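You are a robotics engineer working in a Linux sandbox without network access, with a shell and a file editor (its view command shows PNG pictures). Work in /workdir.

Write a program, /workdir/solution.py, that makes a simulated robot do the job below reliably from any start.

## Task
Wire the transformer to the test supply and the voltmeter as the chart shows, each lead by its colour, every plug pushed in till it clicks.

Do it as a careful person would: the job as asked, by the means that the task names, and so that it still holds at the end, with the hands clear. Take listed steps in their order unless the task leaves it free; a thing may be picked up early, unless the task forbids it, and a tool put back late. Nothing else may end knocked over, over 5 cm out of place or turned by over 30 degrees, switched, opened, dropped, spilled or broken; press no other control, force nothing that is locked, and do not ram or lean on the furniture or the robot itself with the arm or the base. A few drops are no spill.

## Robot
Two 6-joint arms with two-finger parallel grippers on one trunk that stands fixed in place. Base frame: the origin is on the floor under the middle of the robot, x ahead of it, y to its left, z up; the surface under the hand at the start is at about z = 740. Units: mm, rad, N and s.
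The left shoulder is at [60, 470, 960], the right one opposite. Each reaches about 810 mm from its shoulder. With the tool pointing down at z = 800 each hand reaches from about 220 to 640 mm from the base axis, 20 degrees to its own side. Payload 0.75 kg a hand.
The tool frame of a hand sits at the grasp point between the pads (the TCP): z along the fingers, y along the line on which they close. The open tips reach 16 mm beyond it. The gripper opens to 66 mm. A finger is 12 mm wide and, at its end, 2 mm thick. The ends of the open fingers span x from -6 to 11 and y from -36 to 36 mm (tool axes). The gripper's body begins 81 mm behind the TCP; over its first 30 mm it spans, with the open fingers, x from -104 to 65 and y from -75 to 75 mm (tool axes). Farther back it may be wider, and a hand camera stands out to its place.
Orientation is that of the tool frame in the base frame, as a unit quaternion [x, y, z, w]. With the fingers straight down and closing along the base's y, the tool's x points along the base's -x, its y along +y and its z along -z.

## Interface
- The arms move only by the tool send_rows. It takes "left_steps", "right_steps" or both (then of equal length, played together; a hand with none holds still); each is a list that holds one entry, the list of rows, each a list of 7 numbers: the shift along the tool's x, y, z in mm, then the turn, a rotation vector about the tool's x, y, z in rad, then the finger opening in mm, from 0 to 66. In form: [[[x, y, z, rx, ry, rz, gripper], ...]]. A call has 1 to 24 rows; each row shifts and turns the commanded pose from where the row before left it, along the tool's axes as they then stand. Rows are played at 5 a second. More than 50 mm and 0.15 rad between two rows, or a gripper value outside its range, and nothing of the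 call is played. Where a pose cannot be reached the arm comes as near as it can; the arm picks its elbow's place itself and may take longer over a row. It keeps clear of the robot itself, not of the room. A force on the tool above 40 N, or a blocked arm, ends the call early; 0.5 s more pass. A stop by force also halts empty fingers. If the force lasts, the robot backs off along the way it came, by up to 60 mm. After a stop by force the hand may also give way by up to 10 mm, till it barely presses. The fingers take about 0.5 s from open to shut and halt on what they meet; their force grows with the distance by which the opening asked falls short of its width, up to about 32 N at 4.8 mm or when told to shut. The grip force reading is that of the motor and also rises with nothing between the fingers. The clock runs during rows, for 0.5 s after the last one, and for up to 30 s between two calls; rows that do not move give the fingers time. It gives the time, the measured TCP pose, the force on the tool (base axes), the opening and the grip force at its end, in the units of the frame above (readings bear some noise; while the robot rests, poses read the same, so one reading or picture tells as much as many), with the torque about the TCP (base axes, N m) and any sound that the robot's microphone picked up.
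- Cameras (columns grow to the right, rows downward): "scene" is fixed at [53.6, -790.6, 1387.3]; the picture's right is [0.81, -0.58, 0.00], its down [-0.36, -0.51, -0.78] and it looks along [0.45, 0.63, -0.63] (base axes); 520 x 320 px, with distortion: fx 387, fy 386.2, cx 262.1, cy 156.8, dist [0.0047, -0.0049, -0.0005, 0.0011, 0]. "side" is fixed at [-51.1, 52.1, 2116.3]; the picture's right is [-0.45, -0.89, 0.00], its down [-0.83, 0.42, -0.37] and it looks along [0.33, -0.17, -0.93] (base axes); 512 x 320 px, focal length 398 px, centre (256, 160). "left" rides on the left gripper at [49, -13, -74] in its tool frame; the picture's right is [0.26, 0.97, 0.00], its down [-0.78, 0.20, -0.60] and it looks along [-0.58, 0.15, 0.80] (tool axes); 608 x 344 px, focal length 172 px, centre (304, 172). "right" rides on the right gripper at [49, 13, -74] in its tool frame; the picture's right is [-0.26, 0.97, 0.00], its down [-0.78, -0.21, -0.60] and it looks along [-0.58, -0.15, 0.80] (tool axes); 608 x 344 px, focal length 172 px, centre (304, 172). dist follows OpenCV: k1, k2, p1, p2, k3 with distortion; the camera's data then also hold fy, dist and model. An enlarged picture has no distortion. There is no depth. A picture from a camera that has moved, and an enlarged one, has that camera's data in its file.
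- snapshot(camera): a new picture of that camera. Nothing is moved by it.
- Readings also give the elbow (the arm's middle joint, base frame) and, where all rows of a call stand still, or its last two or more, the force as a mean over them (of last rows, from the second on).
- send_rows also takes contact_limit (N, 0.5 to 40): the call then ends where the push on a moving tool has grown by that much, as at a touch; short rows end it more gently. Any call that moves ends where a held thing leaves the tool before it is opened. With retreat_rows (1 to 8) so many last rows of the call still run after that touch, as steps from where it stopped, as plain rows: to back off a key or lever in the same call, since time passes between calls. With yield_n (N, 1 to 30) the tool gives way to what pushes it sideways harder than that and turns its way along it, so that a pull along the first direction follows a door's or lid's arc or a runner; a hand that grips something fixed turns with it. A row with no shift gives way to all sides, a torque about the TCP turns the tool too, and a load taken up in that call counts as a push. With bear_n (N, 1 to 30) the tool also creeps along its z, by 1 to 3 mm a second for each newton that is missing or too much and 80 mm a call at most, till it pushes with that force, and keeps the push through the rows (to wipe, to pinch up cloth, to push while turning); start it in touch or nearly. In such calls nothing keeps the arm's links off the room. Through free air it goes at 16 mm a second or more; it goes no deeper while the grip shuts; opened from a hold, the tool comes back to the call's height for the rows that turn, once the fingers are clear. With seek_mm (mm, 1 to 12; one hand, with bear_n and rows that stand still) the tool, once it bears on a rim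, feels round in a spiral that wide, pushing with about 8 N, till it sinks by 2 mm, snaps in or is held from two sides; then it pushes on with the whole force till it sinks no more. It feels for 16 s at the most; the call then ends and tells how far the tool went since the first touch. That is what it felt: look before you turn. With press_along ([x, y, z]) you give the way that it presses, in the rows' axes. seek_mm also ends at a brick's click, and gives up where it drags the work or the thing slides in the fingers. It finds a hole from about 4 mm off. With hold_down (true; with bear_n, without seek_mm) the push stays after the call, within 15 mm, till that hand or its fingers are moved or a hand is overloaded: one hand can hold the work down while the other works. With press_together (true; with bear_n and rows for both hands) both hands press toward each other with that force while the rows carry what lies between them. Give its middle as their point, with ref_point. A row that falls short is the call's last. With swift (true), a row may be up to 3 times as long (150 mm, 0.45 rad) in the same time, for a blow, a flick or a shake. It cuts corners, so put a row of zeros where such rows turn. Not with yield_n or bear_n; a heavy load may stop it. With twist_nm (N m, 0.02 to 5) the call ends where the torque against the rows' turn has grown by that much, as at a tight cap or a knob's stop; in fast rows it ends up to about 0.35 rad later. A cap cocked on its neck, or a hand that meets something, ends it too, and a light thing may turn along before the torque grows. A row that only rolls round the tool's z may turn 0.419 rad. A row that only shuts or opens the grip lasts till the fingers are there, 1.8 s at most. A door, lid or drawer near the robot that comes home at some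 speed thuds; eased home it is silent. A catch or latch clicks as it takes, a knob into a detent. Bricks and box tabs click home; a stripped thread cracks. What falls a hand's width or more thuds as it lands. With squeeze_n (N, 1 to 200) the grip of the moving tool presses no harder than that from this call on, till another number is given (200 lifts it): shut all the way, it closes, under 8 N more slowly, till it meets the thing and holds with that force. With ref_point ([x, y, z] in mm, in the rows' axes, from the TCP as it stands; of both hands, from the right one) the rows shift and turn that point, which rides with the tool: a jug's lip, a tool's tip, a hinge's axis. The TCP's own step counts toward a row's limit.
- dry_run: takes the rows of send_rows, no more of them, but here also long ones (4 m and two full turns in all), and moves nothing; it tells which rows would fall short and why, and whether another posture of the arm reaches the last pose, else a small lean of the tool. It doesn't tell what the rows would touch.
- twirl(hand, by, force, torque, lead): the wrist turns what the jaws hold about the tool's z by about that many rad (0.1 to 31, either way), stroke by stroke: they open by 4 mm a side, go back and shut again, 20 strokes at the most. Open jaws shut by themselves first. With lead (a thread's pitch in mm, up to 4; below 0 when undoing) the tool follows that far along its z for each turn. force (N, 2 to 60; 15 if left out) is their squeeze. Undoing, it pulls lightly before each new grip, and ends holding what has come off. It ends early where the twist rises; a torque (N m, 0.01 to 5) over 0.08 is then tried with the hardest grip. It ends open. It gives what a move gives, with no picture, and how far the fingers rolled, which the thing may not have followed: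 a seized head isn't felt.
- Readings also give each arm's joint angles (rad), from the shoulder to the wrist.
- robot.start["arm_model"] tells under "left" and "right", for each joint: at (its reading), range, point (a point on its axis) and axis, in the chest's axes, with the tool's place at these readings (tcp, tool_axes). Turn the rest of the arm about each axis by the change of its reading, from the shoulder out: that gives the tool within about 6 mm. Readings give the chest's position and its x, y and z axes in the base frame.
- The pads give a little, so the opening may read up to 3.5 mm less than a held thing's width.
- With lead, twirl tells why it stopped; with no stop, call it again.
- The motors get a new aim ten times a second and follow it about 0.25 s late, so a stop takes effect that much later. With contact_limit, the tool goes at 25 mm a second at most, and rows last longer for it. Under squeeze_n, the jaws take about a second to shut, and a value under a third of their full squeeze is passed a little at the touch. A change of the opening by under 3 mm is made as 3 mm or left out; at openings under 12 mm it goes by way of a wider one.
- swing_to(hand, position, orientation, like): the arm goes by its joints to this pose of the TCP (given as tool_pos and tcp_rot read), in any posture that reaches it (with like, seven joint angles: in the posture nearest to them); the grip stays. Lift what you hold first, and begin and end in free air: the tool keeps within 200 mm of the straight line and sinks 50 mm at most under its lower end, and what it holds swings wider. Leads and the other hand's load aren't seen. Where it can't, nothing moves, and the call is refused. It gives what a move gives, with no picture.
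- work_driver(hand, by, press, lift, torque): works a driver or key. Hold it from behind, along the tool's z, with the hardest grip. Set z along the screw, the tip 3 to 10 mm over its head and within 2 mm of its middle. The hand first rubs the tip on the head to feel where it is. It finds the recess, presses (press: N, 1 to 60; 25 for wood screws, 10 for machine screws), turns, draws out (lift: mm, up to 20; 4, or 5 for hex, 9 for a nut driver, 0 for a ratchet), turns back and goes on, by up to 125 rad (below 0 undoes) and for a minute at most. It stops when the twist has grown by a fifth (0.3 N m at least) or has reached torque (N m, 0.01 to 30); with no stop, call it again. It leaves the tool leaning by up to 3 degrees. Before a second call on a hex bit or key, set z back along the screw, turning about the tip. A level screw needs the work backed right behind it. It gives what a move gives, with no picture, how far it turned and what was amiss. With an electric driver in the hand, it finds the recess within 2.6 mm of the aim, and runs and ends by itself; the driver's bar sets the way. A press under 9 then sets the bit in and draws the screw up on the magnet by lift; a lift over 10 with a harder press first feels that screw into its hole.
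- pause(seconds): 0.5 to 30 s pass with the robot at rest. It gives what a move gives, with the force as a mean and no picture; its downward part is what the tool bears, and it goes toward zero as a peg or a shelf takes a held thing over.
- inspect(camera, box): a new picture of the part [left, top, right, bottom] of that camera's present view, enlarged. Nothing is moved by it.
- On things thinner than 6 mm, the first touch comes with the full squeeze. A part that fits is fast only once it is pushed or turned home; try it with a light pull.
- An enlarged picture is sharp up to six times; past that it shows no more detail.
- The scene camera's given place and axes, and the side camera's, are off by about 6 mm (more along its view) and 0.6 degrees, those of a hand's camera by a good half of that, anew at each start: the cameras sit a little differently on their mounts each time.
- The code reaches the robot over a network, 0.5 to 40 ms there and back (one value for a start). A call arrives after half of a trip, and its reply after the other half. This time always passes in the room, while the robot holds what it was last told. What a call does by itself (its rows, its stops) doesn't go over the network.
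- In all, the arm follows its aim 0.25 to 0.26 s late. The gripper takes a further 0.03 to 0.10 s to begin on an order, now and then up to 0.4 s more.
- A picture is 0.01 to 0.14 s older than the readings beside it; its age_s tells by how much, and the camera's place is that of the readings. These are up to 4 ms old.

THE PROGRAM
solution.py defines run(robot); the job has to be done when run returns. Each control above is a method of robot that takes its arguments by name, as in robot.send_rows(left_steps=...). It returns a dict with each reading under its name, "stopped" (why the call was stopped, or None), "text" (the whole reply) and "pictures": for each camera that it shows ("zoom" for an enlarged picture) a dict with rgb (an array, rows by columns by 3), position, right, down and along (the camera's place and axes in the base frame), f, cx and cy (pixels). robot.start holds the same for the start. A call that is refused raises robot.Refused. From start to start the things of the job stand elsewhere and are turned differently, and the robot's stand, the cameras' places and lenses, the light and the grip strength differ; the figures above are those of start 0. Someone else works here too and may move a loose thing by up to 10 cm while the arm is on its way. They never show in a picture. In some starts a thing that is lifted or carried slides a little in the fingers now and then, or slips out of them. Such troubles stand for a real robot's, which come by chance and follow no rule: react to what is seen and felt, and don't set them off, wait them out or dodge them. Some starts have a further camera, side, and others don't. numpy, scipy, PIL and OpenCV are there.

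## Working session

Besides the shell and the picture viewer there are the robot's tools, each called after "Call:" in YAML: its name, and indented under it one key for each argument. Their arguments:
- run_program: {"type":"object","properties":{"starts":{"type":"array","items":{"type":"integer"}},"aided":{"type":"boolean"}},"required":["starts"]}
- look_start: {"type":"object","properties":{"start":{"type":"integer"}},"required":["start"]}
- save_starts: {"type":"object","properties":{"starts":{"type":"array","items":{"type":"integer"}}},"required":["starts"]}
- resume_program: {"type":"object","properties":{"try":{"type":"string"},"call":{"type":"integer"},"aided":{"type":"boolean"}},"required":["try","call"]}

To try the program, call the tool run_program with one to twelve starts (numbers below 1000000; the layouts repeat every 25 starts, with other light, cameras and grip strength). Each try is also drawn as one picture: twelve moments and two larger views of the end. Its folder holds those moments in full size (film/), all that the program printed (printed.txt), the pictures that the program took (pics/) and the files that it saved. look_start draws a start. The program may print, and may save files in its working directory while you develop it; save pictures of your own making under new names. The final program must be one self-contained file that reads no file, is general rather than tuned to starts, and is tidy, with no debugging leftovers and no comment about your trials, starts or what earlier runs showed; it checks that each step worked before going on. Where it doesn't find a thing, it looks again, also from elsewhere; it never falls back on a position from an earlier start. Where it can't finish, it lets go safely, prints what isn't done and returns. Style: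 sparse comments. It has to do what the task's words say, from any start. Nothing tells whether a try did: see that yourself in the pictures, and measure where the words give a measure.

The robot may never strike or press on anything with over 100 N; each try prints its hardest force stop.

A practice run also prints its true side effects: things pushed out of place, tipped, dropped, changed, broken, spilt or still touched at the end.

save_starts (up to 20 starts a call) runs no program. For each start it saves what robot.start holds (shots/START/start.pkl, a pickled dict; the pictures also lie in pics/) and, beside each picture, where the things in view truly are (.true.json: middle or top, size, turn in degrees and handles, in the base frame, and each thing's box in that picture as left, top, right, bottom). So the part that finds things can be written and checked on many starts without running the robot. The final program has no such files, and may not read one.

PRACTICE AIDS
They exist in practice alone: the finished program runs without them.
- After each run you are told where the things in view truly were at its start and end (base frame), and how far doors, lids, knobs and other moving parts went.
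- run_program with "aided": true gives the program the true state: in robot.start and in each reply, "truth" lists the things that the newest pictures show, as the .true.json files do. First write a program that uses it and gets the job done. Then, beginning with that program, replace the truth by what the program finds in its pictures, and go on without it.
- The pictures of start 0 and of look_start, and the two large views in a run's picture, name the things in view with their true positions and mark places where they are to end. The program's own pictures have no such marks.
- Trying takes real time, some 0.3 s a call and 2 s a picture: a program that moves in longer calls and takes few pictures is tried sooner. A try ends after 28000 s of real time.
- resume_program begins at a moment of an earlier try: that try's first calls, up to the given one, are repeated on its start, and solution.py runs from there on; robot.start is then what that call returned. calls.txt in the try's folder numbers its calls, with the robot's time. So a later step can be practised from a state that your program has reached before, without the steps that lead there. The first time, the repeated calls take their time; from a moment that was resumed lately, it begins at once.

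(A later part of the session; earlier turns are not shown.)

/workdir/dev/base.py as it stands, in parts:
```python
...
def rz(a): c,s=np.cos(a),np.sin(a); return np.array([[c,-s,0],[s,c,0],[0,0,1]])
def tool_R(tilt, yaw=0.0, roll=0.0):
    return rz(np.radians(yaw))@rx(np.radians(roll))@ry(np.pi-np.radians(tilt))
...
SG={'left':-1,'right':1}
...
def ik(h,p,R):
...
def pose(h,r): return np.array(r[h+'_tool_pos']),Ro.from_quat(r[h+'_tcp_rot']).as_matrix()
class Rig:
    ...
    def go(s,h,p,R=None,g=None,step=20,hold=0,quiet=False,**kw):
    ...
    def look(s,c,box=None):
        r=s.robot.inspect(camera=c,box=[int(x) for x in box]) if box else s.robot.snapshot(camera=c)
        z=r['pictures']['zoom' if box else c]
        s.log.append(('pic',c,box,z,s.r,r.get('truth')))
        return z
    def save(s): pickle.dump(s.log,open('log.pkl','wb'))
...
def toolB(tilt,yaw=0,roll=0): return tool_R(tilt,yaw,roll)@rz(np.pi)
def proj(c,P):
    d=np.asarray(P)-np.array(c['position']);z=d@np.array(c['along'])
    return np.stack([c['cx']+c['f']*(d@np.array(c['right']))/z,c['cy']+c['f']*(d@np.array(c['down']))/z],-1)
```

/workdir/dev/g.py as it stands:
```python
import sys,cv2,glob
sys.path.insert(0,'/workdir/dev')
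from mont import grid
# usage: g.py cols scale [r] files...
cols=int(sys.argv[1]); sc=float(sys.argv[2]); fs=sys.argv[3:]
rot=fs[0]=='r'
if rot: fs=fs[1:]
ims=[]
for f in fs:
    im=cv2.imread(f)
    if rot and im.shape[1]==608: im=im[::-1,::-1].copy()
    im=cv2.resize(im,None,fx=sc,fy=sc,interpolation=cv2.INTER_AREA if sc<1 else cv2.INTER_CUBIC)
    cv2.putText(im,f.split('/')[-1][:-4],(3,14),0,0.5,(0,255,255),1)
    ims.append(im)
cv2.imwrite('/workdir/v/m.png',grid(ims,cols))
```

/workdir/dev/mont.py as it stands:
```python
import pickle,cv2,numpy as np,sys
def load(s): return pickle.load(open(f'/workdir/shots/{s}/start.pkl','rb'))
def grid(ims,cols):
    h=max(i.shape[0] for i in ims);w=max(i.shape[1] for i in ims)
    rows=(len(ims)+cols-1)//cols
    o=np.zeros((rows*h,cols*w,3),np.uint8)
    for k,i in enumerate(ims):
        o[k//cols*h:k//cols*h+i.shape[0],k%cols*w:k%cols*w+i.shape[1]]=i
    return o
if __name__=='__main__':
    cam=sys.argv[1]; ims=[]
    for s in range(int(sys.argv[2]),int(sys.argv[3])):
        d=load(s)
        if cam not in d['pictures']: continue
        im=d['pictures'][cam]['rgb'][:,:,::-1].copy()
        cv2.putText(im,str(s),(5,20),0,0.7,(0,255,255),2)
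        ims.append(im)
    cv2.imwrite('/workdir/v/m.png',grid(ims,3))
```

View /workdir/v/m.png

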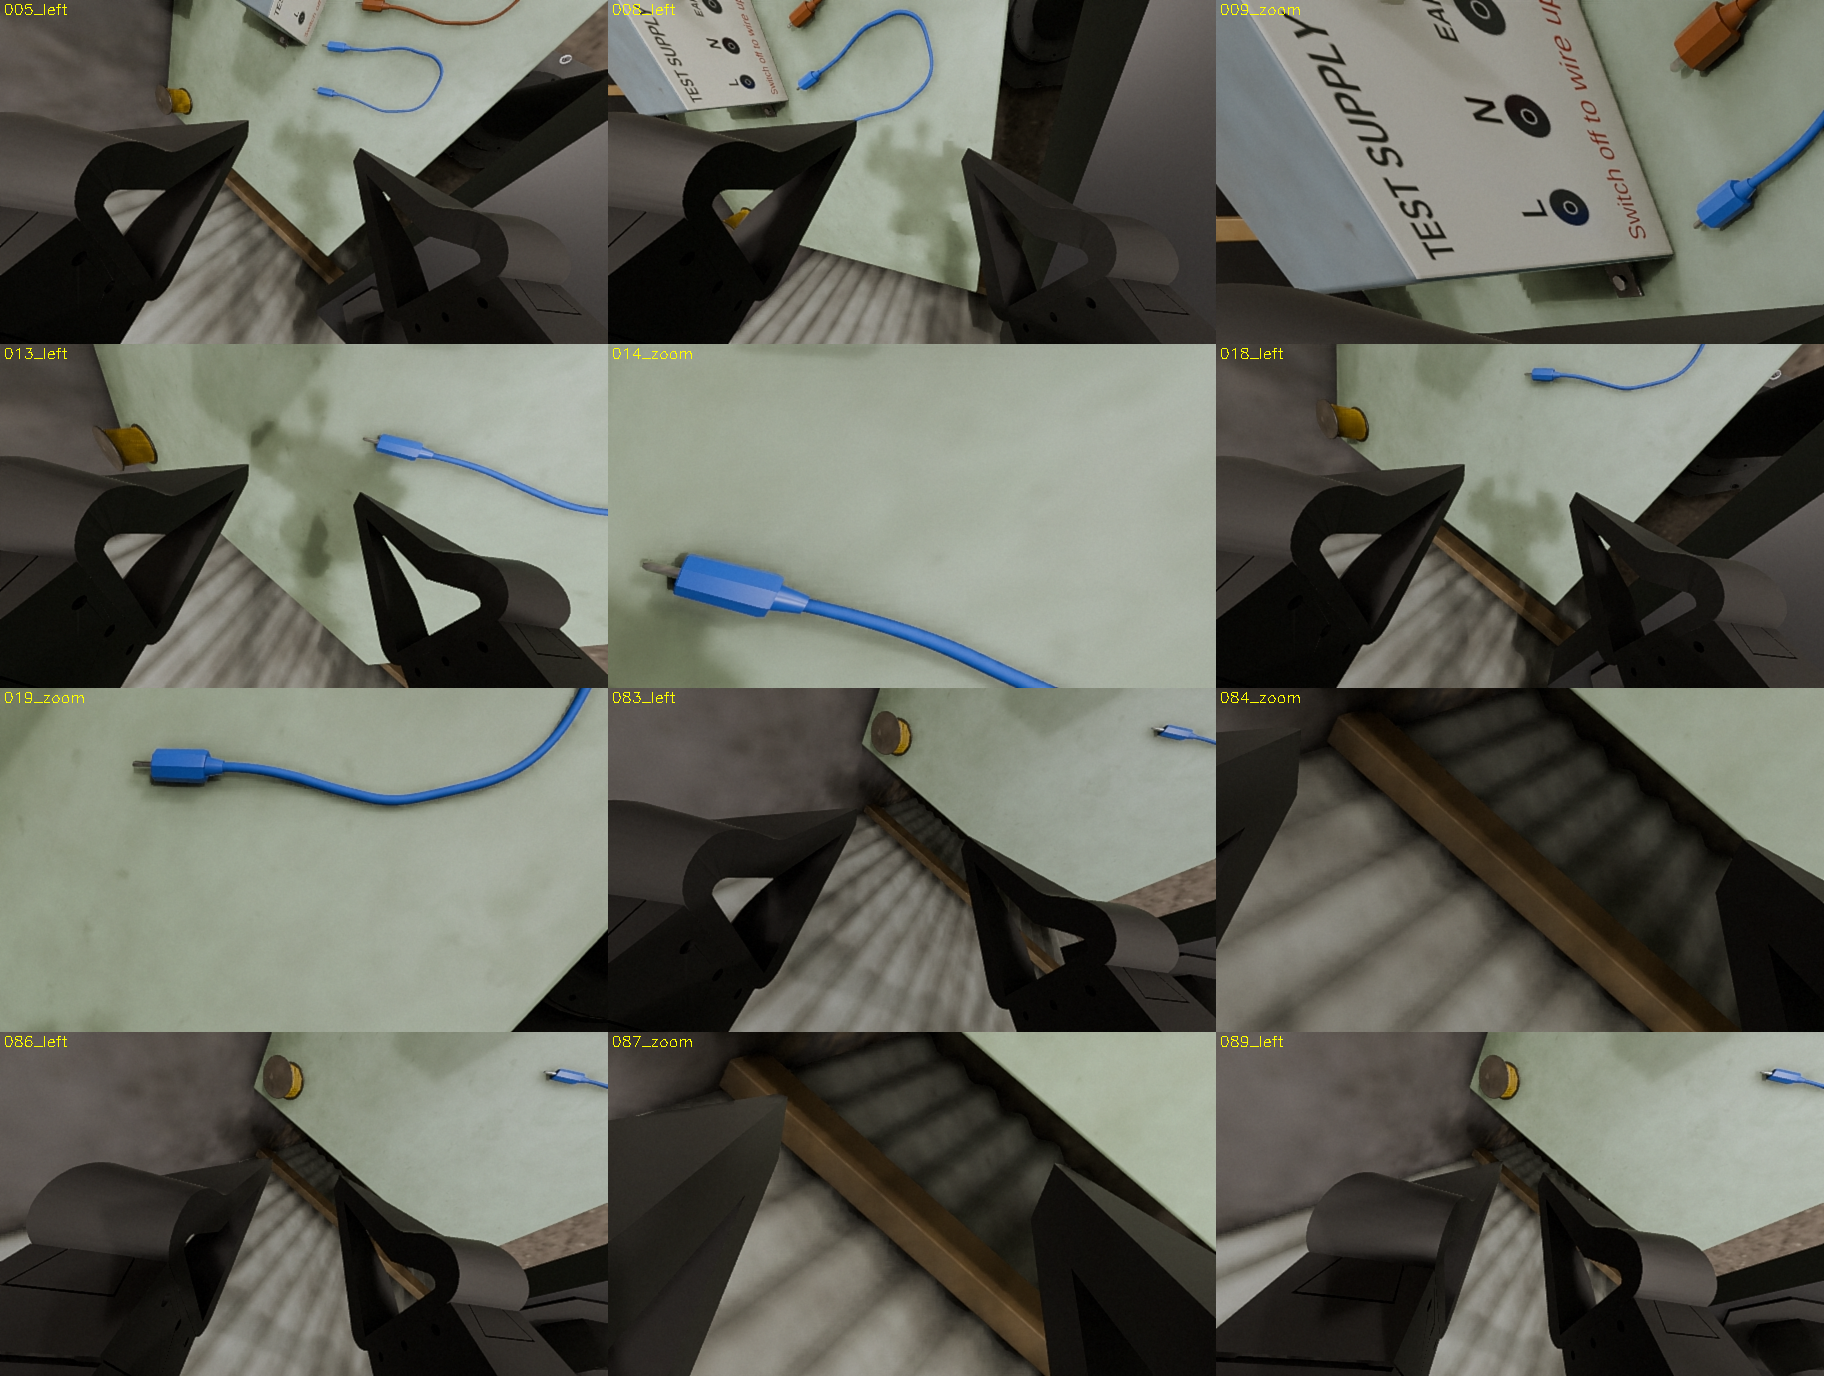

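```bash
cd /workdir; python3 - <<'E'
import pickle
log=pickle.load(open('runs/006_start13/log.pkl','rb'))
for e in log[2:4]: print([l for l in e[5]['text'].split('\n') if not l.startswith(('right','chest'))],e[5]['stopped'])
print(log[94][5]['stopped'])
log=pickle.load(open('runs/005_start3/log.pkl','rb'))
print(log[11][5]['text'])
E
cat > dev/exp3.py <<'E'
def run(robot):
    g=Rig(robot); rng=np.random.default_rng(int(robot.start['left_tool_pos'][0]*10))
    T=[t for t in robot.start['truth'] if 'transformer' in t['name']][0]['centre']
    X=T[0]-67;Y=T[1]
    g.go('right',[330,-380,1000],tool_R(20),quiet=True)
    for h in('left','right'):
        s=-SG[h]
        g.go(h,[330,s*250,1000],tool_R(30)@rz(s*np.pi/2),quiet=True)
        g.go(h,[330,s*150,1000],toolB(45),quiet=True)
        g.look(h)
        n=0
        while n<16:
            near=n%2
            y=Y+s*rng.uniform(-100,280)
            if near: p=np.array([X-rng.uniform(60,90),y,rng.uniform(815,835)]);R=toolB(rng.uniform(30,36),rng.normal()*4,rng.normal()*8)
            else: p=np.array([X-rng.uniform(90,260),y,rng.uniform(860,980)]);R=toolB(rng.uniform(35,60),rng.normal()*15,rng.normal()*8)
            q=ik(h,p,R)
            if q is None or q[1]>1.05 or q[2]<.7 or q[4]<.25 or abs(q[3])>1.5 or not 0<s*q[5]<2.9: continue
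            n+=1
            r=g.go(h,(p+g.cmd[h][0])/2+[-20,0,40],toolB(35),quiet=True)
            r=g.go(h,p,R,quiet=True,hold=2)
            if np.linalg.norm(pose(h,r)[0]-p)>25: print(r['text']); g.cmd[h]=pose(h,r)
            c=g.look(h)
            u=proj(c,[X,np.clip(y,Y-210,Y+220),785]); w=260 if near else 240
            u=np.clip(u,[w/2,w*.283],[608-w/2,344-w*.283])
            g.look(h,[u[0]-w/2,u[1]-w*.283,u[0]+w/2,u[1]+w*.283])
        g.go(h,[330,s*250,850],toolB(30),quiet=True)
        for gap in(66,40,24,12,0):
            g.go(h,g.cmd[h][0],g=gap,hold=3,quiet=True); g.look(h); g.look(h,[228,110,380,196])
        p=np.array([330,s*380,1000.]);R=toolB(20)
        r=robot.swing_to(hand=h,position=list(map(float,p)),orientation=list(map(float,Ro.from_matrix(R).as_quat())))
        print(r['text'][:200],pose(h,r)[0]-p); g.cmd[h]=(p,R)
        g.go(h,p,g=66)
    g.save(); print('\n'*3000)
E
cat dev/base.py dev/exp3.py > solution.py; rm -rf runs/006*
```

```text
['time: 6.5', 'left_tool_pos: [329.0, 247.3, 998.3]', 'left_tcp_rot: [-0.683, 0.684, -0.182, 0.181]', 'left_force: [7.3, -7.7, 1.0]', 'left_moment: [-0.16, 0.05, -0.07]', 'left_finger_gap: 66.0', 'left_grasp_force: 0.0', 'left_joint angles: [0.916, -0.213, 0.0, 2.101, -0.492, 0.976, 2.707]', 'left_elbow: [57.0, 474.3, 1265.9]', "left joints allow a turn about the tool's z of: [5.76, -0.349]"] None
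['time: 7.8', 'left_tool_pos: [329.5, 235.6, 1002.1]', 'left_tcp_rot: [0.769, -0.576, 0.233, -0.15]', 'left_force: [-1.2, 3.8, -1.3]', 'left_moment: [0.15, 0.1, 0.05]', 'left_finger_gap: 66.0', 'left_grasp_force: 0.1', 'left_joint angles: [0.946, -0.213, 0.0, 2.105, -0.529, 0.937, 3.051]', 'left_elbow: [57.0, 474.3, 1265.9]', 'left hand out of reach, approached as far as the arm can: row 4 (row 4: joint 6 at its end (1 is at the shoulder); short by 4.0 mm and 0.052 rad)', "left joints allow a turn about the tool's z of: [6.109, 0.0]"] None
stopped in row 11 (right hand): the force on the tool passed its limit at 50 N (the readings are from after the stop); the commanded pose is now the measured one
time: 17.4
left_tool_pos: [362.9, 232.2, 755.2]
left_tcp_rot: [0.966, -0.015, 0.26, 0.004]
left_force: [4.7, -5.7, -6.9]
left_moment: [0.16, -0.18, 0.06]
left_finger_gap: 36.1
left_grasp_force: 0.3
left_joint angles: [0.859, 0.463, 0.0, 2.257, -1.454, 0.38, -0.944]
left_elbow: [182.1, 328.2, 1202.1]
right_tool_pos: [329.8, -329.0, 997.2]
right_tcp_rot: [0.001, 0.985, 0.003, 0.17]
right_force: [1.6, 0.9, 3.6]
right_moment: [-0.19, 0.28, -0.09]
right_finger_gap: 66.1
right_grasp_force: 0.1
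right_joint angles: [0.604, -0.339, 0.0, 2.169, -0.218, 1.031, 0.691]
right_elbow: [24.0, -495.0, 1263.0]
left joints allow a turn about the tool's z of: [2.094, -4.014]
chest position: [0.1, -0.1, 960.0]
chest axes: [[1.0, 0.0, 0.0], [0.0, 1.0, 0.0], [0.0, 0.0, 1.0]]
stopped in row 12 (left hand): the force on the tool changed by as much as was asked; the commanded pose now lies on the row's line, as far along as the tool got
```

Call:
run_program:
  starts: [2,6,13,22]
  aided: true

```text
start 2: the program ran to its end; ended at 186 s after 171 calls; force stops 0; side effects: none; picture: runs/007_start2/film.png
truly, at the start (base frame, mm): brown lead middle [354.0, 143.0, 743.0]; brown plug middle [468.0, 144.0, 746.0], turned -111.0 degrees; brown plug middle [442.0, 77.0, 746.0], turned -111.0 degrees; blue lead middle [282.0, 248.0, 743.0]; blue plug middle [394.0, 257.0, 746.0], turned -105.0 degrees; blue plug middle [376.0, 187.0, 746.0], turned -105.0 degrees; green lead middle [306.0, -36.0, 743.0]; green plug middle [417.0, -19.0, 746.0], turned -100.0 degrees; green plug middle [405.0, -90.0, 746.0], turned -100.0 degrees; black lead middle [282.0, -261.0, 744.0]; black plug middle [395.0, -262.0, 747.0], turned -111.0 degrees; black plug middle [368.0, -337.0, 746.0], turned -112.0 degrees; red lead middle [304.0, -199.0, 744.0]; red plug middle [396.0, -136.0, 746.0], turned -74.0 degrees; red plug middle [416.0, -205.0, 746.0], turned -75.0 degrees; rewound transformer middle [587.0, -50.0, 792.0], turned -90.0 degrees
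truly, at the end (base frame, mm): brown lead middle [354.0, 143.0, 743.0]; brown plug middle [468.0, 144.0, 746.0], turned -111.0 degrees; brown plug middle [442.0, 77.0, 746.0], turned -111.0 degrees; blue lead middle [282.0, 248.0, 743.0]; blue plug middle [394.0, 257.0, 746.0], turned -105.0 degrees; blue plug middle [376.0, 187.0, 746.0], turned -105.0 degrees; green lead middle [306.0, -36.0, 743.0]; green plug middle [417.0, -19.0, 746.0], turned -100.0 degrees; green plug middle [405.0, -90.0, 746.0], turned -100.0 degrees; black lead middle [282.0, -261.0, 744.0]; black plug middle [395.0, -262.0, 747.0], turned -111.0 degrees; black plug middle [368.0, -337.0, 746.0], turned -112.0 degrees; red lead middle [304.0, -199.0, 744.0]; red plug middle [396.0, -136.0, 746.0], turned -74.0 degrees; red plug middle [416.0, -205.0, 746.0], turned -75.0 degrees

start 6: the program ran to its end; ended at 185 s after 171 calls; force stops 0; side effects: none; picture: runs/007_start6/film.png
truly, at the start (base frame, mm): brown lead middle [304.0, 208.0, 743.0]; brown plug middle [416.0, 205.0, 746.0], turned -110.0 degrees; brown plug middle [391.0, 137.0, 746.0], turned -110.0 degrees; blue lead middle [360.0, 297.0, 743.0]; blue plug middle [460.0, 347.0, 746.0], turned -82.0 degrees; blue plug middle [470.0, 276.0, 746.0], turned -82.0 degrees; green lead middle [344.0, 31.0, 743.0]; green plug middle [453.0, 58.0, 746.0], turned -95.0 degrees; green plug middle [447.0, -13.0, 746.0], turned -95.0 degrees; black lead middle [245.0, -183.0, 743.0]; black plug middle [356.0, -167.0, 747.0], turned -103.0 degrees; black plug middle [341.0, -240.0, 746.0], turned -101.0 degrees; red lead middle [348.0, -139.0, 743.0]; red plug middle [429.0, -62.0, 746.0], turned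 -65.0 degrees; red plug middle [459.0, -128.0, 746.0], turned -65.0 degrees; rewound transformer middle [587.0, 50.0, 792.0], turned -90.0 degrees
truly, at the end (base frame, mm): brown lead middle [304.0, 208.0, 743.0]; brown plug middle [416.0, 205.0, 746.0], turned -110.0 degrees; brown plug middle [391.0, 137.0, 746.0], turned -110.0 degrees; blue lead middle [360.0, 297.0, 743.0]; blue plug middle [460.0, 347.0, 746.0], turned -82.0 degrees; blue plug middle [470.0, 276.0, 746.0], turned -82.0 degrees; green lead middle [344.0, 31.0, 743.0]; green plug middle [453.0, 58.0, 746.0], turned -95.0 degrees; green plug middle [447.0, -13.0, 746.0], turned -95.0 degrees; black lead middle [245.0, -183.0, 743.0]; black plug middle [356.0, -167.0, 747.0], turned -103.0 degrees; black plug middle [341.0, -240.0, 746.0], turned -101.0 degrees; red lead middle [348.0, -139.0, 743.0]; red plug middle [429.0, -62.0, 746.0], turned -65.0 degrees; red plug middle [459.0, -128.0, 746.0], turned -65.0 degrees

start 13: the program ran to its end; ended at 179 s after 171 calls; force stops 0; side effects: none; picture: runs/007_start13/film.png
truly, at the start (base frame, mm): brown lead middle [350.0, 30.0, 743.0]; brown plug middle [444.0, 91.0, 746.0], turned -76.0 degrees; brown plug middle [461.0, 21.0, 746.0], turned -76.0 degrees; blue lead middle [353.0, 159.0, 743.0]; blue plug middle [443.0, 227.0, 746.0], turned -72.0 degrees; blue plug middle [465.0, 158.0, 746.0], turned -72.0 degrees; green lead middle [326.0, -130.0, 743.0]; green plug middle [423.0, -74.0, 746.0], turned -79.0 degrees; green plug middle [437.0, -145.0, 746.0], turned -79.0 degrees; black lead middle [392.0, -495.0, 743.0]; black plug middle [466.0, -410.0, 746.0], turned -60.0 degrees; black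 plug middle [502.0, -472.0, 746.0], turned -60.0 degrees; red lead middle [319.0, -250.0, 743.0]; red plug middle [428.0, -222.0, 746.0], turned -94.0 degrees; red plug middle [422.0, -294.0, 746.0], turned -94.0 degrees; rewound transformer middle [587.0, -100.0, 792.0], turned -90.0 degrees
truly, at the end (base frame, mm): brown lead middle [350.0, 30.0, 743.0]; brown plug middle [444.0, 91.0, 746.0], turned -76.0 degrees; brown plug middle [461.0, 21.0, 746.0], turned -76.0 degrees; blue lead middle [353.0, 159.0, 743.0]; blue plug middle [443.0, 227.0, 746.0], turned -72.0 degrees; blue plug middle [465.0, 158.0, 746.0], turned -72.0 degrees; green lead middle [326.0, -130.0, 743.0]; green plug middle [423.0, -74.0, 746.0], turned -79.0 degrees; green plug middle [437.0, -145.0, 746.0], turned -79.0 degrees; black lead middle [392.0, -495.0, 743.0]; black plug middle [466.0, -410.0, 746.0], turned -60.0 degrees; black plug middle [502.0, -472.0, 746.0], turned -60.0 degrees; red lead middle [319.0, -250.0, 743.0]; red plug middle [428.0, -222.0, 746.0], turned -94.0 degrees; red plug middle [422.0, -294.0, 746.0], turned -94.0 degrees; rewound transformer middle [587.0, -100.0, 792.0], turned -90.0 degrees

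start 22: the program ran to its end; ended at 191 s after 171 calls; force stops 0; side effects: none; picture: runs/007_start22/film.png
truly, at the start (base frame, mm): brown lead middle [317.0, 188.0, 743.0]; brown plug middle [405.0, 252.0, 746.0], turned -72.0 degrees; brown plug middle [431.0, 190.0, 746.0], turned -75.0 degrees; blue lead middle [366.0, 458.0, 743.0]; blue plug middle [474.0, 427.0, 746.0], turned -124.0 degrees; blue plug middle [433.0, 368.0, 746.0], turned -124.0 degrees; green lead middle [252.0, 95.0, 743.0]; green plug middle [364.0, 87.0, 746.0], turned -111.0 degrees; green plug middle [337.0, 24.0, 746.0], turned -111.0 degrees; black lead middle [337.0, -269.0, 743.0]; black plug middle [449.0, -257.0, 746.0], turned -103.0 degrees; black plug middle [433.0, -327.0, 746.0], turned -103.0 degrees; red lead middle [270.0, -35.0, 743.0]; red plug middle [381.0, -26.0, 746.0], turned -104.0 degrees; red plug middle [364.0, -96.0, 746.0], turned -104.0 degrees; rewound transformer middle [537.0, 50.0, 792.0], turned -90.0 degrees
truly, at the end (base frame, mm): brown lead middle [317.0, 188.0, 743.0]; brown plug middle [405.0, 252.0, 746.0], turned -72.0 degrees; brown plug middle [431.0, 190.0, 746.0], turned -75.0 degrees; blue lead middle [366.0, 458.0, 743.0]; blue plug middle [474.0, 427.0, 746.0], turned -124.0 degrees; blue plug middle [433.0, 368.0, 746.0], turned -124.0 degrees; green lead middle [252.0, 95.0, 743.0]; green plug middle [364.0, 87.0, 746.0], turned -111.0 degrees; green plug middle [337.0, 24.0, 746.0], turned -111.0 degrees; black lead middle [337.0, -269.0, 743.0]; black plug middle [449.0, -257.0, 746.0], turned -103.0 degrees; black plug middle [433.0, -327.0, 746.0], turned -103.0 degrees; red lead middle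 [270.0, -35.0, 743.0]; red plug middle [381.0, -26.0, 746.0], turned -104.0 degrees; red plug middle [364.0, -96.0, 746.0], turned -104.0 degrees; rewound transformer middle [537.0, 50.0, 792.0], turned -90.0 degrees
```

```bash
cd /workdir/runs; ls; cat 00[67]*/printed.txt | grep -v '^$' | cut -c1-200 | head -40; cd 00[67]_start13/pics; python3 /workdir/dev/g.py 3 1 $(ls *left.png *zoom.png | sed -n '2,7p;35,37p')
```

```text
003_start0
004_start1
004_start3
004_start8
005_start3
007_start13
007_start2
007_start22
007_start6
time: 94.0
left_tool_pos: [328.1, 380.3, 989.7]
left_tcp_rot: [0.987, -0.003, 0.16, -0.007]
left_force: [1.5, -1.5, -8.1]
left_moment: [-0.06, -0.26, -0.02]
left_finger_gap: 0.0
left_grasp_force: 25.5 [ -1.9   0.3 -10.3]
85 left to [ 330.  380. 1000.] err [-1.8  0.8 -9. ] F [4.7, -1.4, -1.7] gap 65.8 0.0 95.2  
time: 178.0
left_tool_pos: [328.5, 380.4, 995.2]
left_tcp_rot: [0.986, -0.003, 0.168, -0.003]
left_force: [1.1, -0.6, 0.2]
left_moment: [0.0, 0.03, -0.01]
left_finger_gap: 65.8
left_grasp_force: 0.1
l [ -2.9   0.  -11.7]
169 right to [ 330. -380. 1000.] err [ -3.1  -0.6 -10.9] F [-0.8, 1.3, -8.1] gap 66.0 0.0 179.1  
time: 90.1
left_tool_pos: [327.4, 380.4, 989.0]
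left_tcp_rot: [0.987, -0.002, 0.16, -0.005]
left_force: [0.0, -0.6, -9.1]
left_moment: [-0.17, -0.4, -0.05]
left_finger_gap: 0.0
left_grasp_force: 22.7
 [ -2.6   0.4 -11. ]
85 left to [ 330.  380. 1000.] err [ -2.7   0.7 -10.9] F [-4.4, 2.2, -3.5] gap 65.8 0.1 92.1  
time: 185.2
left_tool_pos: [327.7, 380.5, 989.1]
left_tcp_rot: [0.988, -0.002, 0.157, -0.007]
left_force: [0.0, 0.1, 0.4]
left_moment: [0.01, 0.04, 0.0]
left_finger_gap: 65.8
left_grasp_force: 0.1
lef [ -1.7  -0.2 -10.8]
169 right to [ 330. -380. 1000.] err [-1.9 -0.8 -9.2] F [5.0, 1.1, -2.6] gap 65.8 0.0 186.3  
time: 98.0
left_tool_pos: [328.2, 380.2, 987.7]
left_tcp_rot: [0.988, -0.002, 0.157, -0.008]
left_force: [1.9, -1.7, -8.5]
left_moment: [-0.06, -0.3, -0.04]
```

View /workdir/v/m.png

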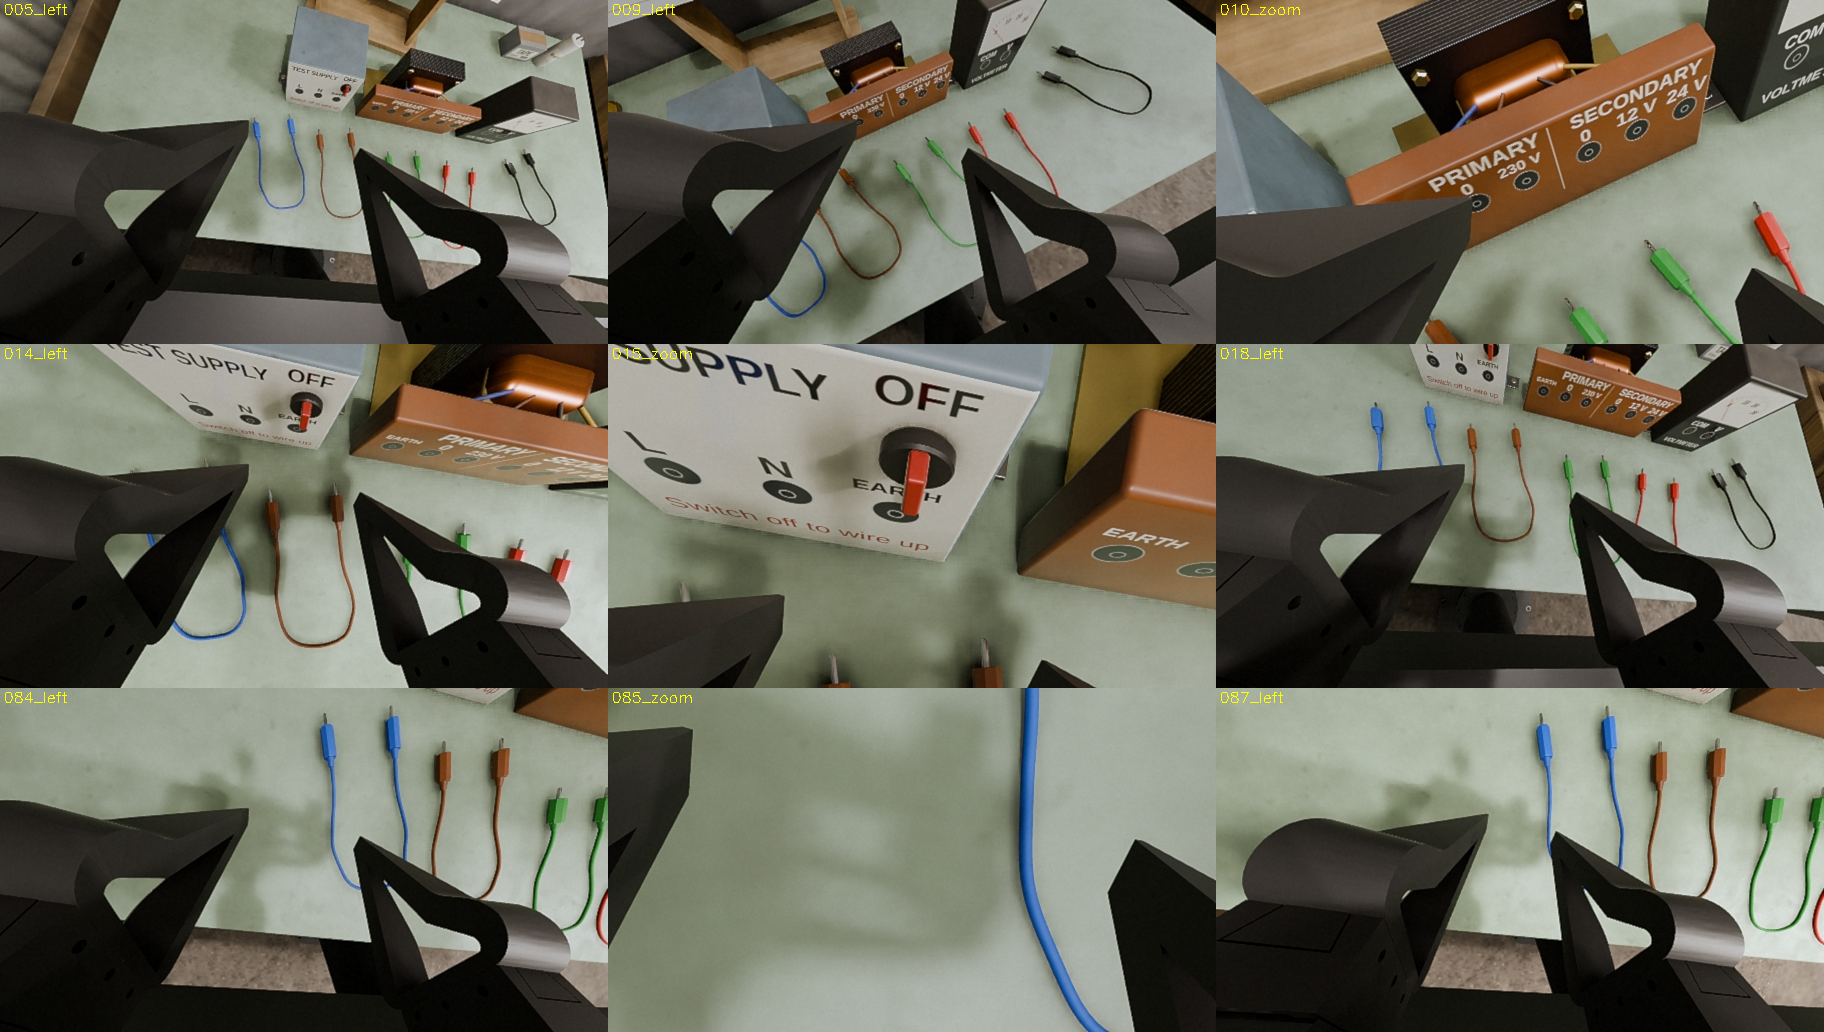

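```bash
cd /workdir; cat > dev/vis0.py <<'E'
import sys;sys.path.insert(0,'/workdir/dev')
from base import *
from scipy.ndimage import map_coordinates
def expm(w): return Ro.from_rotvec(w).as_matrix()
class View:
    def __init__(s,pic,origin):
        s.rgb=pic['rgb'];s.f=pic['f'];s.c=np.array([pic['cx'],pic['cy']])-.5
        R=np.array([pic['right'],pic['down'],pic['along']]).T;U,_,V=np.linalg.svd(R)
        s.R=U@V;s.t=pic['position']-origin
        s.gray=s.rgb.astype(np.float32).mean(2)
        s.R0,s.t0=s.R.copy(),s.t.copy()
    def proj(s,P,R=None,t=None):
        R=s.R if R is None else R;t=s.t if t is None else t
        d=(P-t[...,None,:])@R
        return s.c+s.f*d[...,:2]/np.maximum(d[...,2:],1)
    def move(s,x): s.R=expm(x[:3])@s.R;s.t=s.t+x[3:]
def samp(img,uv):
    sh=uv.shape[:-1];uv=uv.reshape(-1,sh[-1],2).astype(np.float32)
    return cv2.remap(img,uv,None,cv2.INTER_LINEAR,borderMode=cv2.BORDER_REPLICATE).reshape(sh+img.shape[2:])
def free(v,h,uv):
    n=(uv-v.c)/v.f*171.7+[304,172]
    x=n[...,0] if h=='left' else 608-n[...,0];y=n[...,1]
    a=(x<253)&(y>96+np.maximum(0,x-60)*0.1)&(x<253-(y-140)*.4)
    b=(x>350)&(y>143+(x-360)*.35)
    return ~(a|b)&(uv[...,0]>2)&(uv[...,0]<605)&(uv[...,1]>2)&(uv[...,1]<341)
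G=dict(sy0=253.,sy1=215.,sy2=177.,sz=45.,sx=0.,sl=280.,sr=150.,sh=112.,sb=0.,sro=8.2,
 ty0=96.,ty1=60.,ty2=24.,ty3=-24.,ty4=-60.,ty5=-96.,tz=45.,tl=116.,tr=-116.,ro=8.7,ri=2.8,div=0.,tb=0.,
 vy0=-184.,vy1=-224.,vz=45.,vx=0.,dl=-159.,dr=-249.,db=73.,dt=131.,vb=0.,vl=-154.,vr=-254.)
def template():
    im=np.zeros((165,580,3),np.float32);w=np.zeros((165,580),np.uint8)
    def box(y0,y1,z0,z1,c): im[int(150-z1):int(150-z0),int(300-y0):int(300-y1)]=c;w[int(150-z1):int(150-z0),int(300-y0):int(300-y1)]=1
    box(285,-260,-14,0,(130,145,115))
    box(G['sl'],G['sr'],0,112,(165,160,145));box(116,-116,0,92,(135,70,25));box(G['vl'],G['vr'],0,135,(35,38,33));box(G['dl'],G['dr'],73,131,(170,165,150))
    box(275,160,96,106,(110,108,100));box(78,8,72,83,(165,130,100));box(-14,-104,72,83,(165,130,100));box(112,-110,56,66,(150,100,65));box(-164,-244,13,21,(95,95,90));box(-170,-228,56,66,(75,75,70))
    for k in G:
        if k[1]=='y': cv2.circle(im,(int(300-G[k]),105),8,(45,48,45),-1)
    cv2.circle(im,(300-177,150-84),11,(50,35,32),-1)
    return im,w
def feat(rgb):
    l=np.log(rgb+12.).astype(np.float32);return np.dstack([l.mean(2),1.2*(l[...,0]-l[...,1])*2])
def coarse(v,h,sig,rng):
    im,w=template();ft=feat(im);fi=feat(v.rgb)
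    r,c=np.nonzero(w);P=np.stack([r*0,299.5-c,149.5-r],1).astype(np.float32)
    ok=np.nonzero(free(v,h,v.proj(P)))[0]
    if len(ok)<3000: return 0
    k=rng.choice(ok,500,replace=False);P=P[k]
    mu=np.zeros(6);C=np.diag(sig**2);sc=v.f/np.linalg.norm(P-v.t,axis=1).mean()
    for it,b in enumerate((5,5,4,4,3,3,2,2,2,1.5,1.5,1.5)):
        T=(cv2.GaussianBlur(ft*w[...,None],(0,0),b)/np.maximum(cv2.GaussianBlur(w*1.,(0,0),b),1e-3)[...,None])[r[k],c[k]].astype(np.float32)
        X=rng.multivariate_normal(mu,C,1500 if it<2 else 500)
        uv=v.proj(P,(expm(X[:,:3])@v.R).astype(np.float32),(v.t+X[:,3:]).astype(np.float32))
        I=samp(cv2.GaussianBlur(fi,(0,0),b*sc*.7),uv);m=free(v,h,uv)[...,None]*np.float32(1)
        n=m.sum(1,keepdims=True)+1e-3
        A=(I-(I*m).sum(1,keepdims=True)/n)*m;B=(T-(T*m).sum(1,keepdims=True)/n)*m
        s=(A*B).sum((1,2))/np.sqrt((A*A).sum((1,2))*(B*B).sum((1,2))+1e-6)*np.minimum(1,n[:,0,0]/350)
        o=np.argsort(-(s-.002*((X/sig)**2).sum(1)))[:40];mu=X[o].mean(0);C=np.cov(X[o].T)*1.6+C*.05
    v.move(mu);return s[o].mean()
def model(G):
    P=[];N=[];K=[];I=[]
    a=np.arange(36)*np.pi/18;u=np.stack([a*0,np.cos(a),np.sin(a)],1)
    def circ(x,y,z,r,k,i,st=1): P.append(np.array([x,y,z])+r*u[::st]);N.append(u[::st]);K.extend([k]*(36//st));I.extend([i]*(36//st))
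    def line(x,y0,z0,y1,z1,n,k,i,cnt):
        t=(np.arange(cnt)+.5)/cnt;P.append(np.stack([x+t*0,y0+(y1-y0)*t,z0+(z1-z0)*t],1));N.append(np.tile([0,*n],(cnt,1)));K.extend([k]*cnt);I.extend([i]*cnt)
    for j in range(3): circ(G['sx'],G[f'sy{j}'],G['sz'],G['sro'],1,'s');circ(G['sx'],G[f'sy{j}'],G['sz'],G['ri'],0,'si',2)
    for j in range(6): circ(0,G[f'ty{j}'],G['tz'],G['ro'],0,'t');circ(0,G[f'ty{j}'],G['tz'],G['ri'],0,'ti',2)
    for j in range(2): circ(G['vx'],G[f'vy{j}'],G['vz'],G['ro'],0,'v');circ(G['vx'],G[f'vy{j}'],G['vz'],G['ri'],0,'vi',2)
    line(0,G['div'],24,G['div'],76,(1,0),0,'div',16)
    x=G['vx'];line(x,G['dl'],75,G['dl'],129,(-1,0),1,'dl',12);line(x,G['dr'],75,G['dr'],129,(1,0),1,'dr',12);line(x,-162,G['db'],-246,G['db'],(0,1),1,'db',16);line(x,-162,G['dt'],-246,G['dt'],(0,-1),1,'dt',16)
    line(x,-160,G['vb'],-248,G['vb'],(0,-1),1,'vb',16);line(0,110,G['tb'],-110,G['tb'],(0,-1),1,'tb',36)
    x=G['sx'];line(x,275,G['sb'],155,G['sb'],(0,1),1,'sb',20);line(x,275,G['sh'],155,G['sh'],(0,-1),1,'sh',16);line(x,G['sl'],5,G['sl'],107,(-1,0),1,'sl',16);line(x,G['sr'],5,G['sr'],107,(1,0),1,'sr',16)
    return np.vstack(P),np.vstack(N).astype(float),np.array(K),np.array(I)
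def normals(v,P,N):
    T=np.cross([1,0,0],N);uv=v.proj(P);t=v.proj(P+T*.1)-uv;m=(v.proj(P+N*.1)-uv)*10
    t/=np.linalg.norm(t,axis=1,keepdims=True)+1e-9;n=t[:,::-1]*[1,-1];s=(n*m).sum(1)
    return uv,n*np.sign(s)[:,None],t,abs(s)
def shift(v,h,P,N,K,rad):
    uv,n,t,s=normals(v,P,N);ok=free(v,h,uv)
    if ok.sum()<30: return
    sg=max(1.,np.median(s[ok])*.4);g=cv2.GaussianBlur(np.log(v.gray+15),(0,0),sg)
    gy,gx=np.gradient(g);gxy,gxx=np.gradient(gx);gyy=np.gradient(gy)[0]
    a=np.arange(-rad,rad+.1,sg*.8);S=np.stack(np.meshgrid(a,a),-1).reshape(-1,1,2)
    n=n[ok];U=uv[ok]+S;D=samp(np.dstack([gx,gy]),U);H=samp(np.dstack([gxx,gxy,gyy]),U)
    r=np.where(K[ok]==1,(D*n).sum(-1)*sg*2,-(H[...,0]*n[:,0]**2+2*H[...,1]*n[:,0]*n[:,1]+H[...,2]*n[:,1]**2)*sg*sg*4)
    b=S[np.tanh(r*3).sum(1).argmax(),0]
    c=uv[ok].mean(0);d0=v.R@np.r_[(c-v.c)/v.f,1];d1=v.R@np.r_[(c+b-v.c)/v.f,1]
    v.move(np.r_[np.cross(d1,d0)/np.linalg.norm(d0)/np.linalg.norm(d1),0,0,0])
from scipy.ndimage import gaussian_filter1d
def measure(v,h,P,N,K,rad):
    uv,n,t,s=normals(v,P,N);ok=free(v,h,uv)
    a=np.arange(-rad-6,rad+6.1,.5)
    pr=sum(samp(v.gray,uv[:,None]+a[:,None]*n[:,None]+k*t[:,None]) for k in(-1,0,1))/3
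    sg=2.*max(1,np.median(s[ok])*.3) if ok.any() else 2
    r=np.where(K[:,None]==1,gaussian_filter1d(pr,sg,order=1)*sg,-gaussian_filter1d(pr,sg,order=2)*sg*sg)
    j=(r*np.exp(-.5*(a/rad)**2))[:,12:-12].argmax(1)+12;i=np.arange(len(j))
    for _ in range(2): j=np.clip(j+(r[i,j+1]>r[i,j])-(r[i,j-1]>r[i,j]),2,len(a)-3)
    y0,y1,y2=r[i,j-1],r[i,j],r[i,j+1]
    d=a[j]+.5*np.clip(.5*(y0-y2)/np.minimum(y0-2*y1+y2,-1e-6),-1,1)
    ok&=(y1>2)&(abs(d)<rad)
    return ok,uv+d[:,None]*n,n,d
def refine(v,h,P,N,K,wt,sig):
    x=np.zeros(6)
    for rad in(6,5,4,3,2.5,2):
        ok,m,n,d=measure(v,h,P,N,K,rad)
        for _ in range(3):
            uv=v.proj(P);r=((m-uv)*n).sum(1)
            E=np.eye(6)*np.array([1e-4]*3+[1e-2]*3)
            J=(((v.proj(P,expm(E[:,:3])@v.R,v.t+E[:,3:])-uv)*n).sum(-1)/E.sum(1)[:,None]).T
            w=ok*wt/(1+(r/(rad*.25))**2)**2/.5**2
            H=J.T@(J*w[:,None]);dx=np.linalg.solve(H+np.diag(sig**-2.),J.T@(w*r)-x/sig**2);x+=dx;v.move(dx)
    return ok&(abs(r)<1.5),m,n,H,r
def overlay(v,P,ok):
    im=v.rgb[:,:,::-1].copy()
    for p,o in zip(v.proj(P),ok):
        if abs(p).max()<2000: cv2.circle(im,(int(round(p[0])),int(round(p[1]))),1,(0,255,0) if o else (0,0,255),-1)
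    return im
def pics(run):
    log=pickle.load(open(f'/workdir/runs/{run}/log.pkl','rb'))
    T=[t for t in log[0][1]['truth'] if 'transformer' in t['name']][0]['centre'];o=np.array([T[0]-67,T[1],740.])
    return o,[e for e in log if e[0]=='pic']
E
cat > dev/a3.py <<'E'
from vis0 import *;from mont import grid
import os
if os.path.exists('G.pkl'): G.update(pickle.load(open('G.pkl','rb')))
rng=np.random.default_rng(0);out=[];ims=[]
sig=np.array([.06]*3+[10]*3)
P,N,K,I=model(G);wt=np.where(np.isin(I,['vb','tb','sb','sh','sl','sr']),.3,1)
for run in sys.argv[1:]:
    o,L=pics(run);last=None
    for e in L:
        h=e[1]
        if e[4][h+'_finger_gap']<60 or abs(e[4][h+'_tool_pos'][2]-850)<12 and abs(e[4][h+'_tool_pos'][0]-330)<6: continue
        v=View(e[3],o)
        if e[2] is None:
            s=coarse(v,h,sig,rng);last=v
            if s<.5: last=None;continue
            shift(v,h,P,N,K,5)
        else:
            if last is None: continue
            v.R,v.t=last.R.copy(),last.t.copy();shift(v,h,P,N,K,10)
        ok,m,n,H,r=refine(v,h,P,N,K,wt,sig/2)
        vis=free(v,h,v.proj(P))
        if e[2] is not None:
            ims.append(overlay(v,P,ok))
        out.append(dict(run=run,h=h,o=o,zoom=e[2] is not None,R=v.R,t=v.t,R0=v.R0,t0=v.t0,f=v.f,c=v.c,ok=ok,m=m,n=n,H=H,frac=ok.sum()/max(1,vis.sum()),r=e[4]))
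    z=[x for x in out if x['run']==run and x['zoom']]
    print(run,np.array([x['frac'] for x in z]))
pickle.dump(out,open('fits.pkl','wb'))
cv2.imwrite('/workdir/v/m.png',grid(ims[:9],3))
E
cd dev; time python3 a3.py 007_start13 007_start2
```

```text
007_start13 [0.99 0.8  0.75 0.71 0.8  0.15 0.76 0.74 0.94 0.23 0.84 0.84 0.94 0.82 0.84 0.87 0.76 0.42 0.99 0.82 0.84 0.74 0.88 0.99 0.96 0.93 0.91 0.95 0.87 0.21 0.96]
007_start2 [0.61 0.79 0.86 0.73 0.83 0.83 0.88 0.88 1.   0.7  0.86 0.51 0.9  0.78 0.92 0.75 0.83 0.89 1.   0.84 0.95 0.88 0.99 0.88 0.97 0.86 0.89 0.92 0.99 0.89 0.97 0.82]
real	0m41.414s
user	0m40.633s
sys	0m1.723s
```

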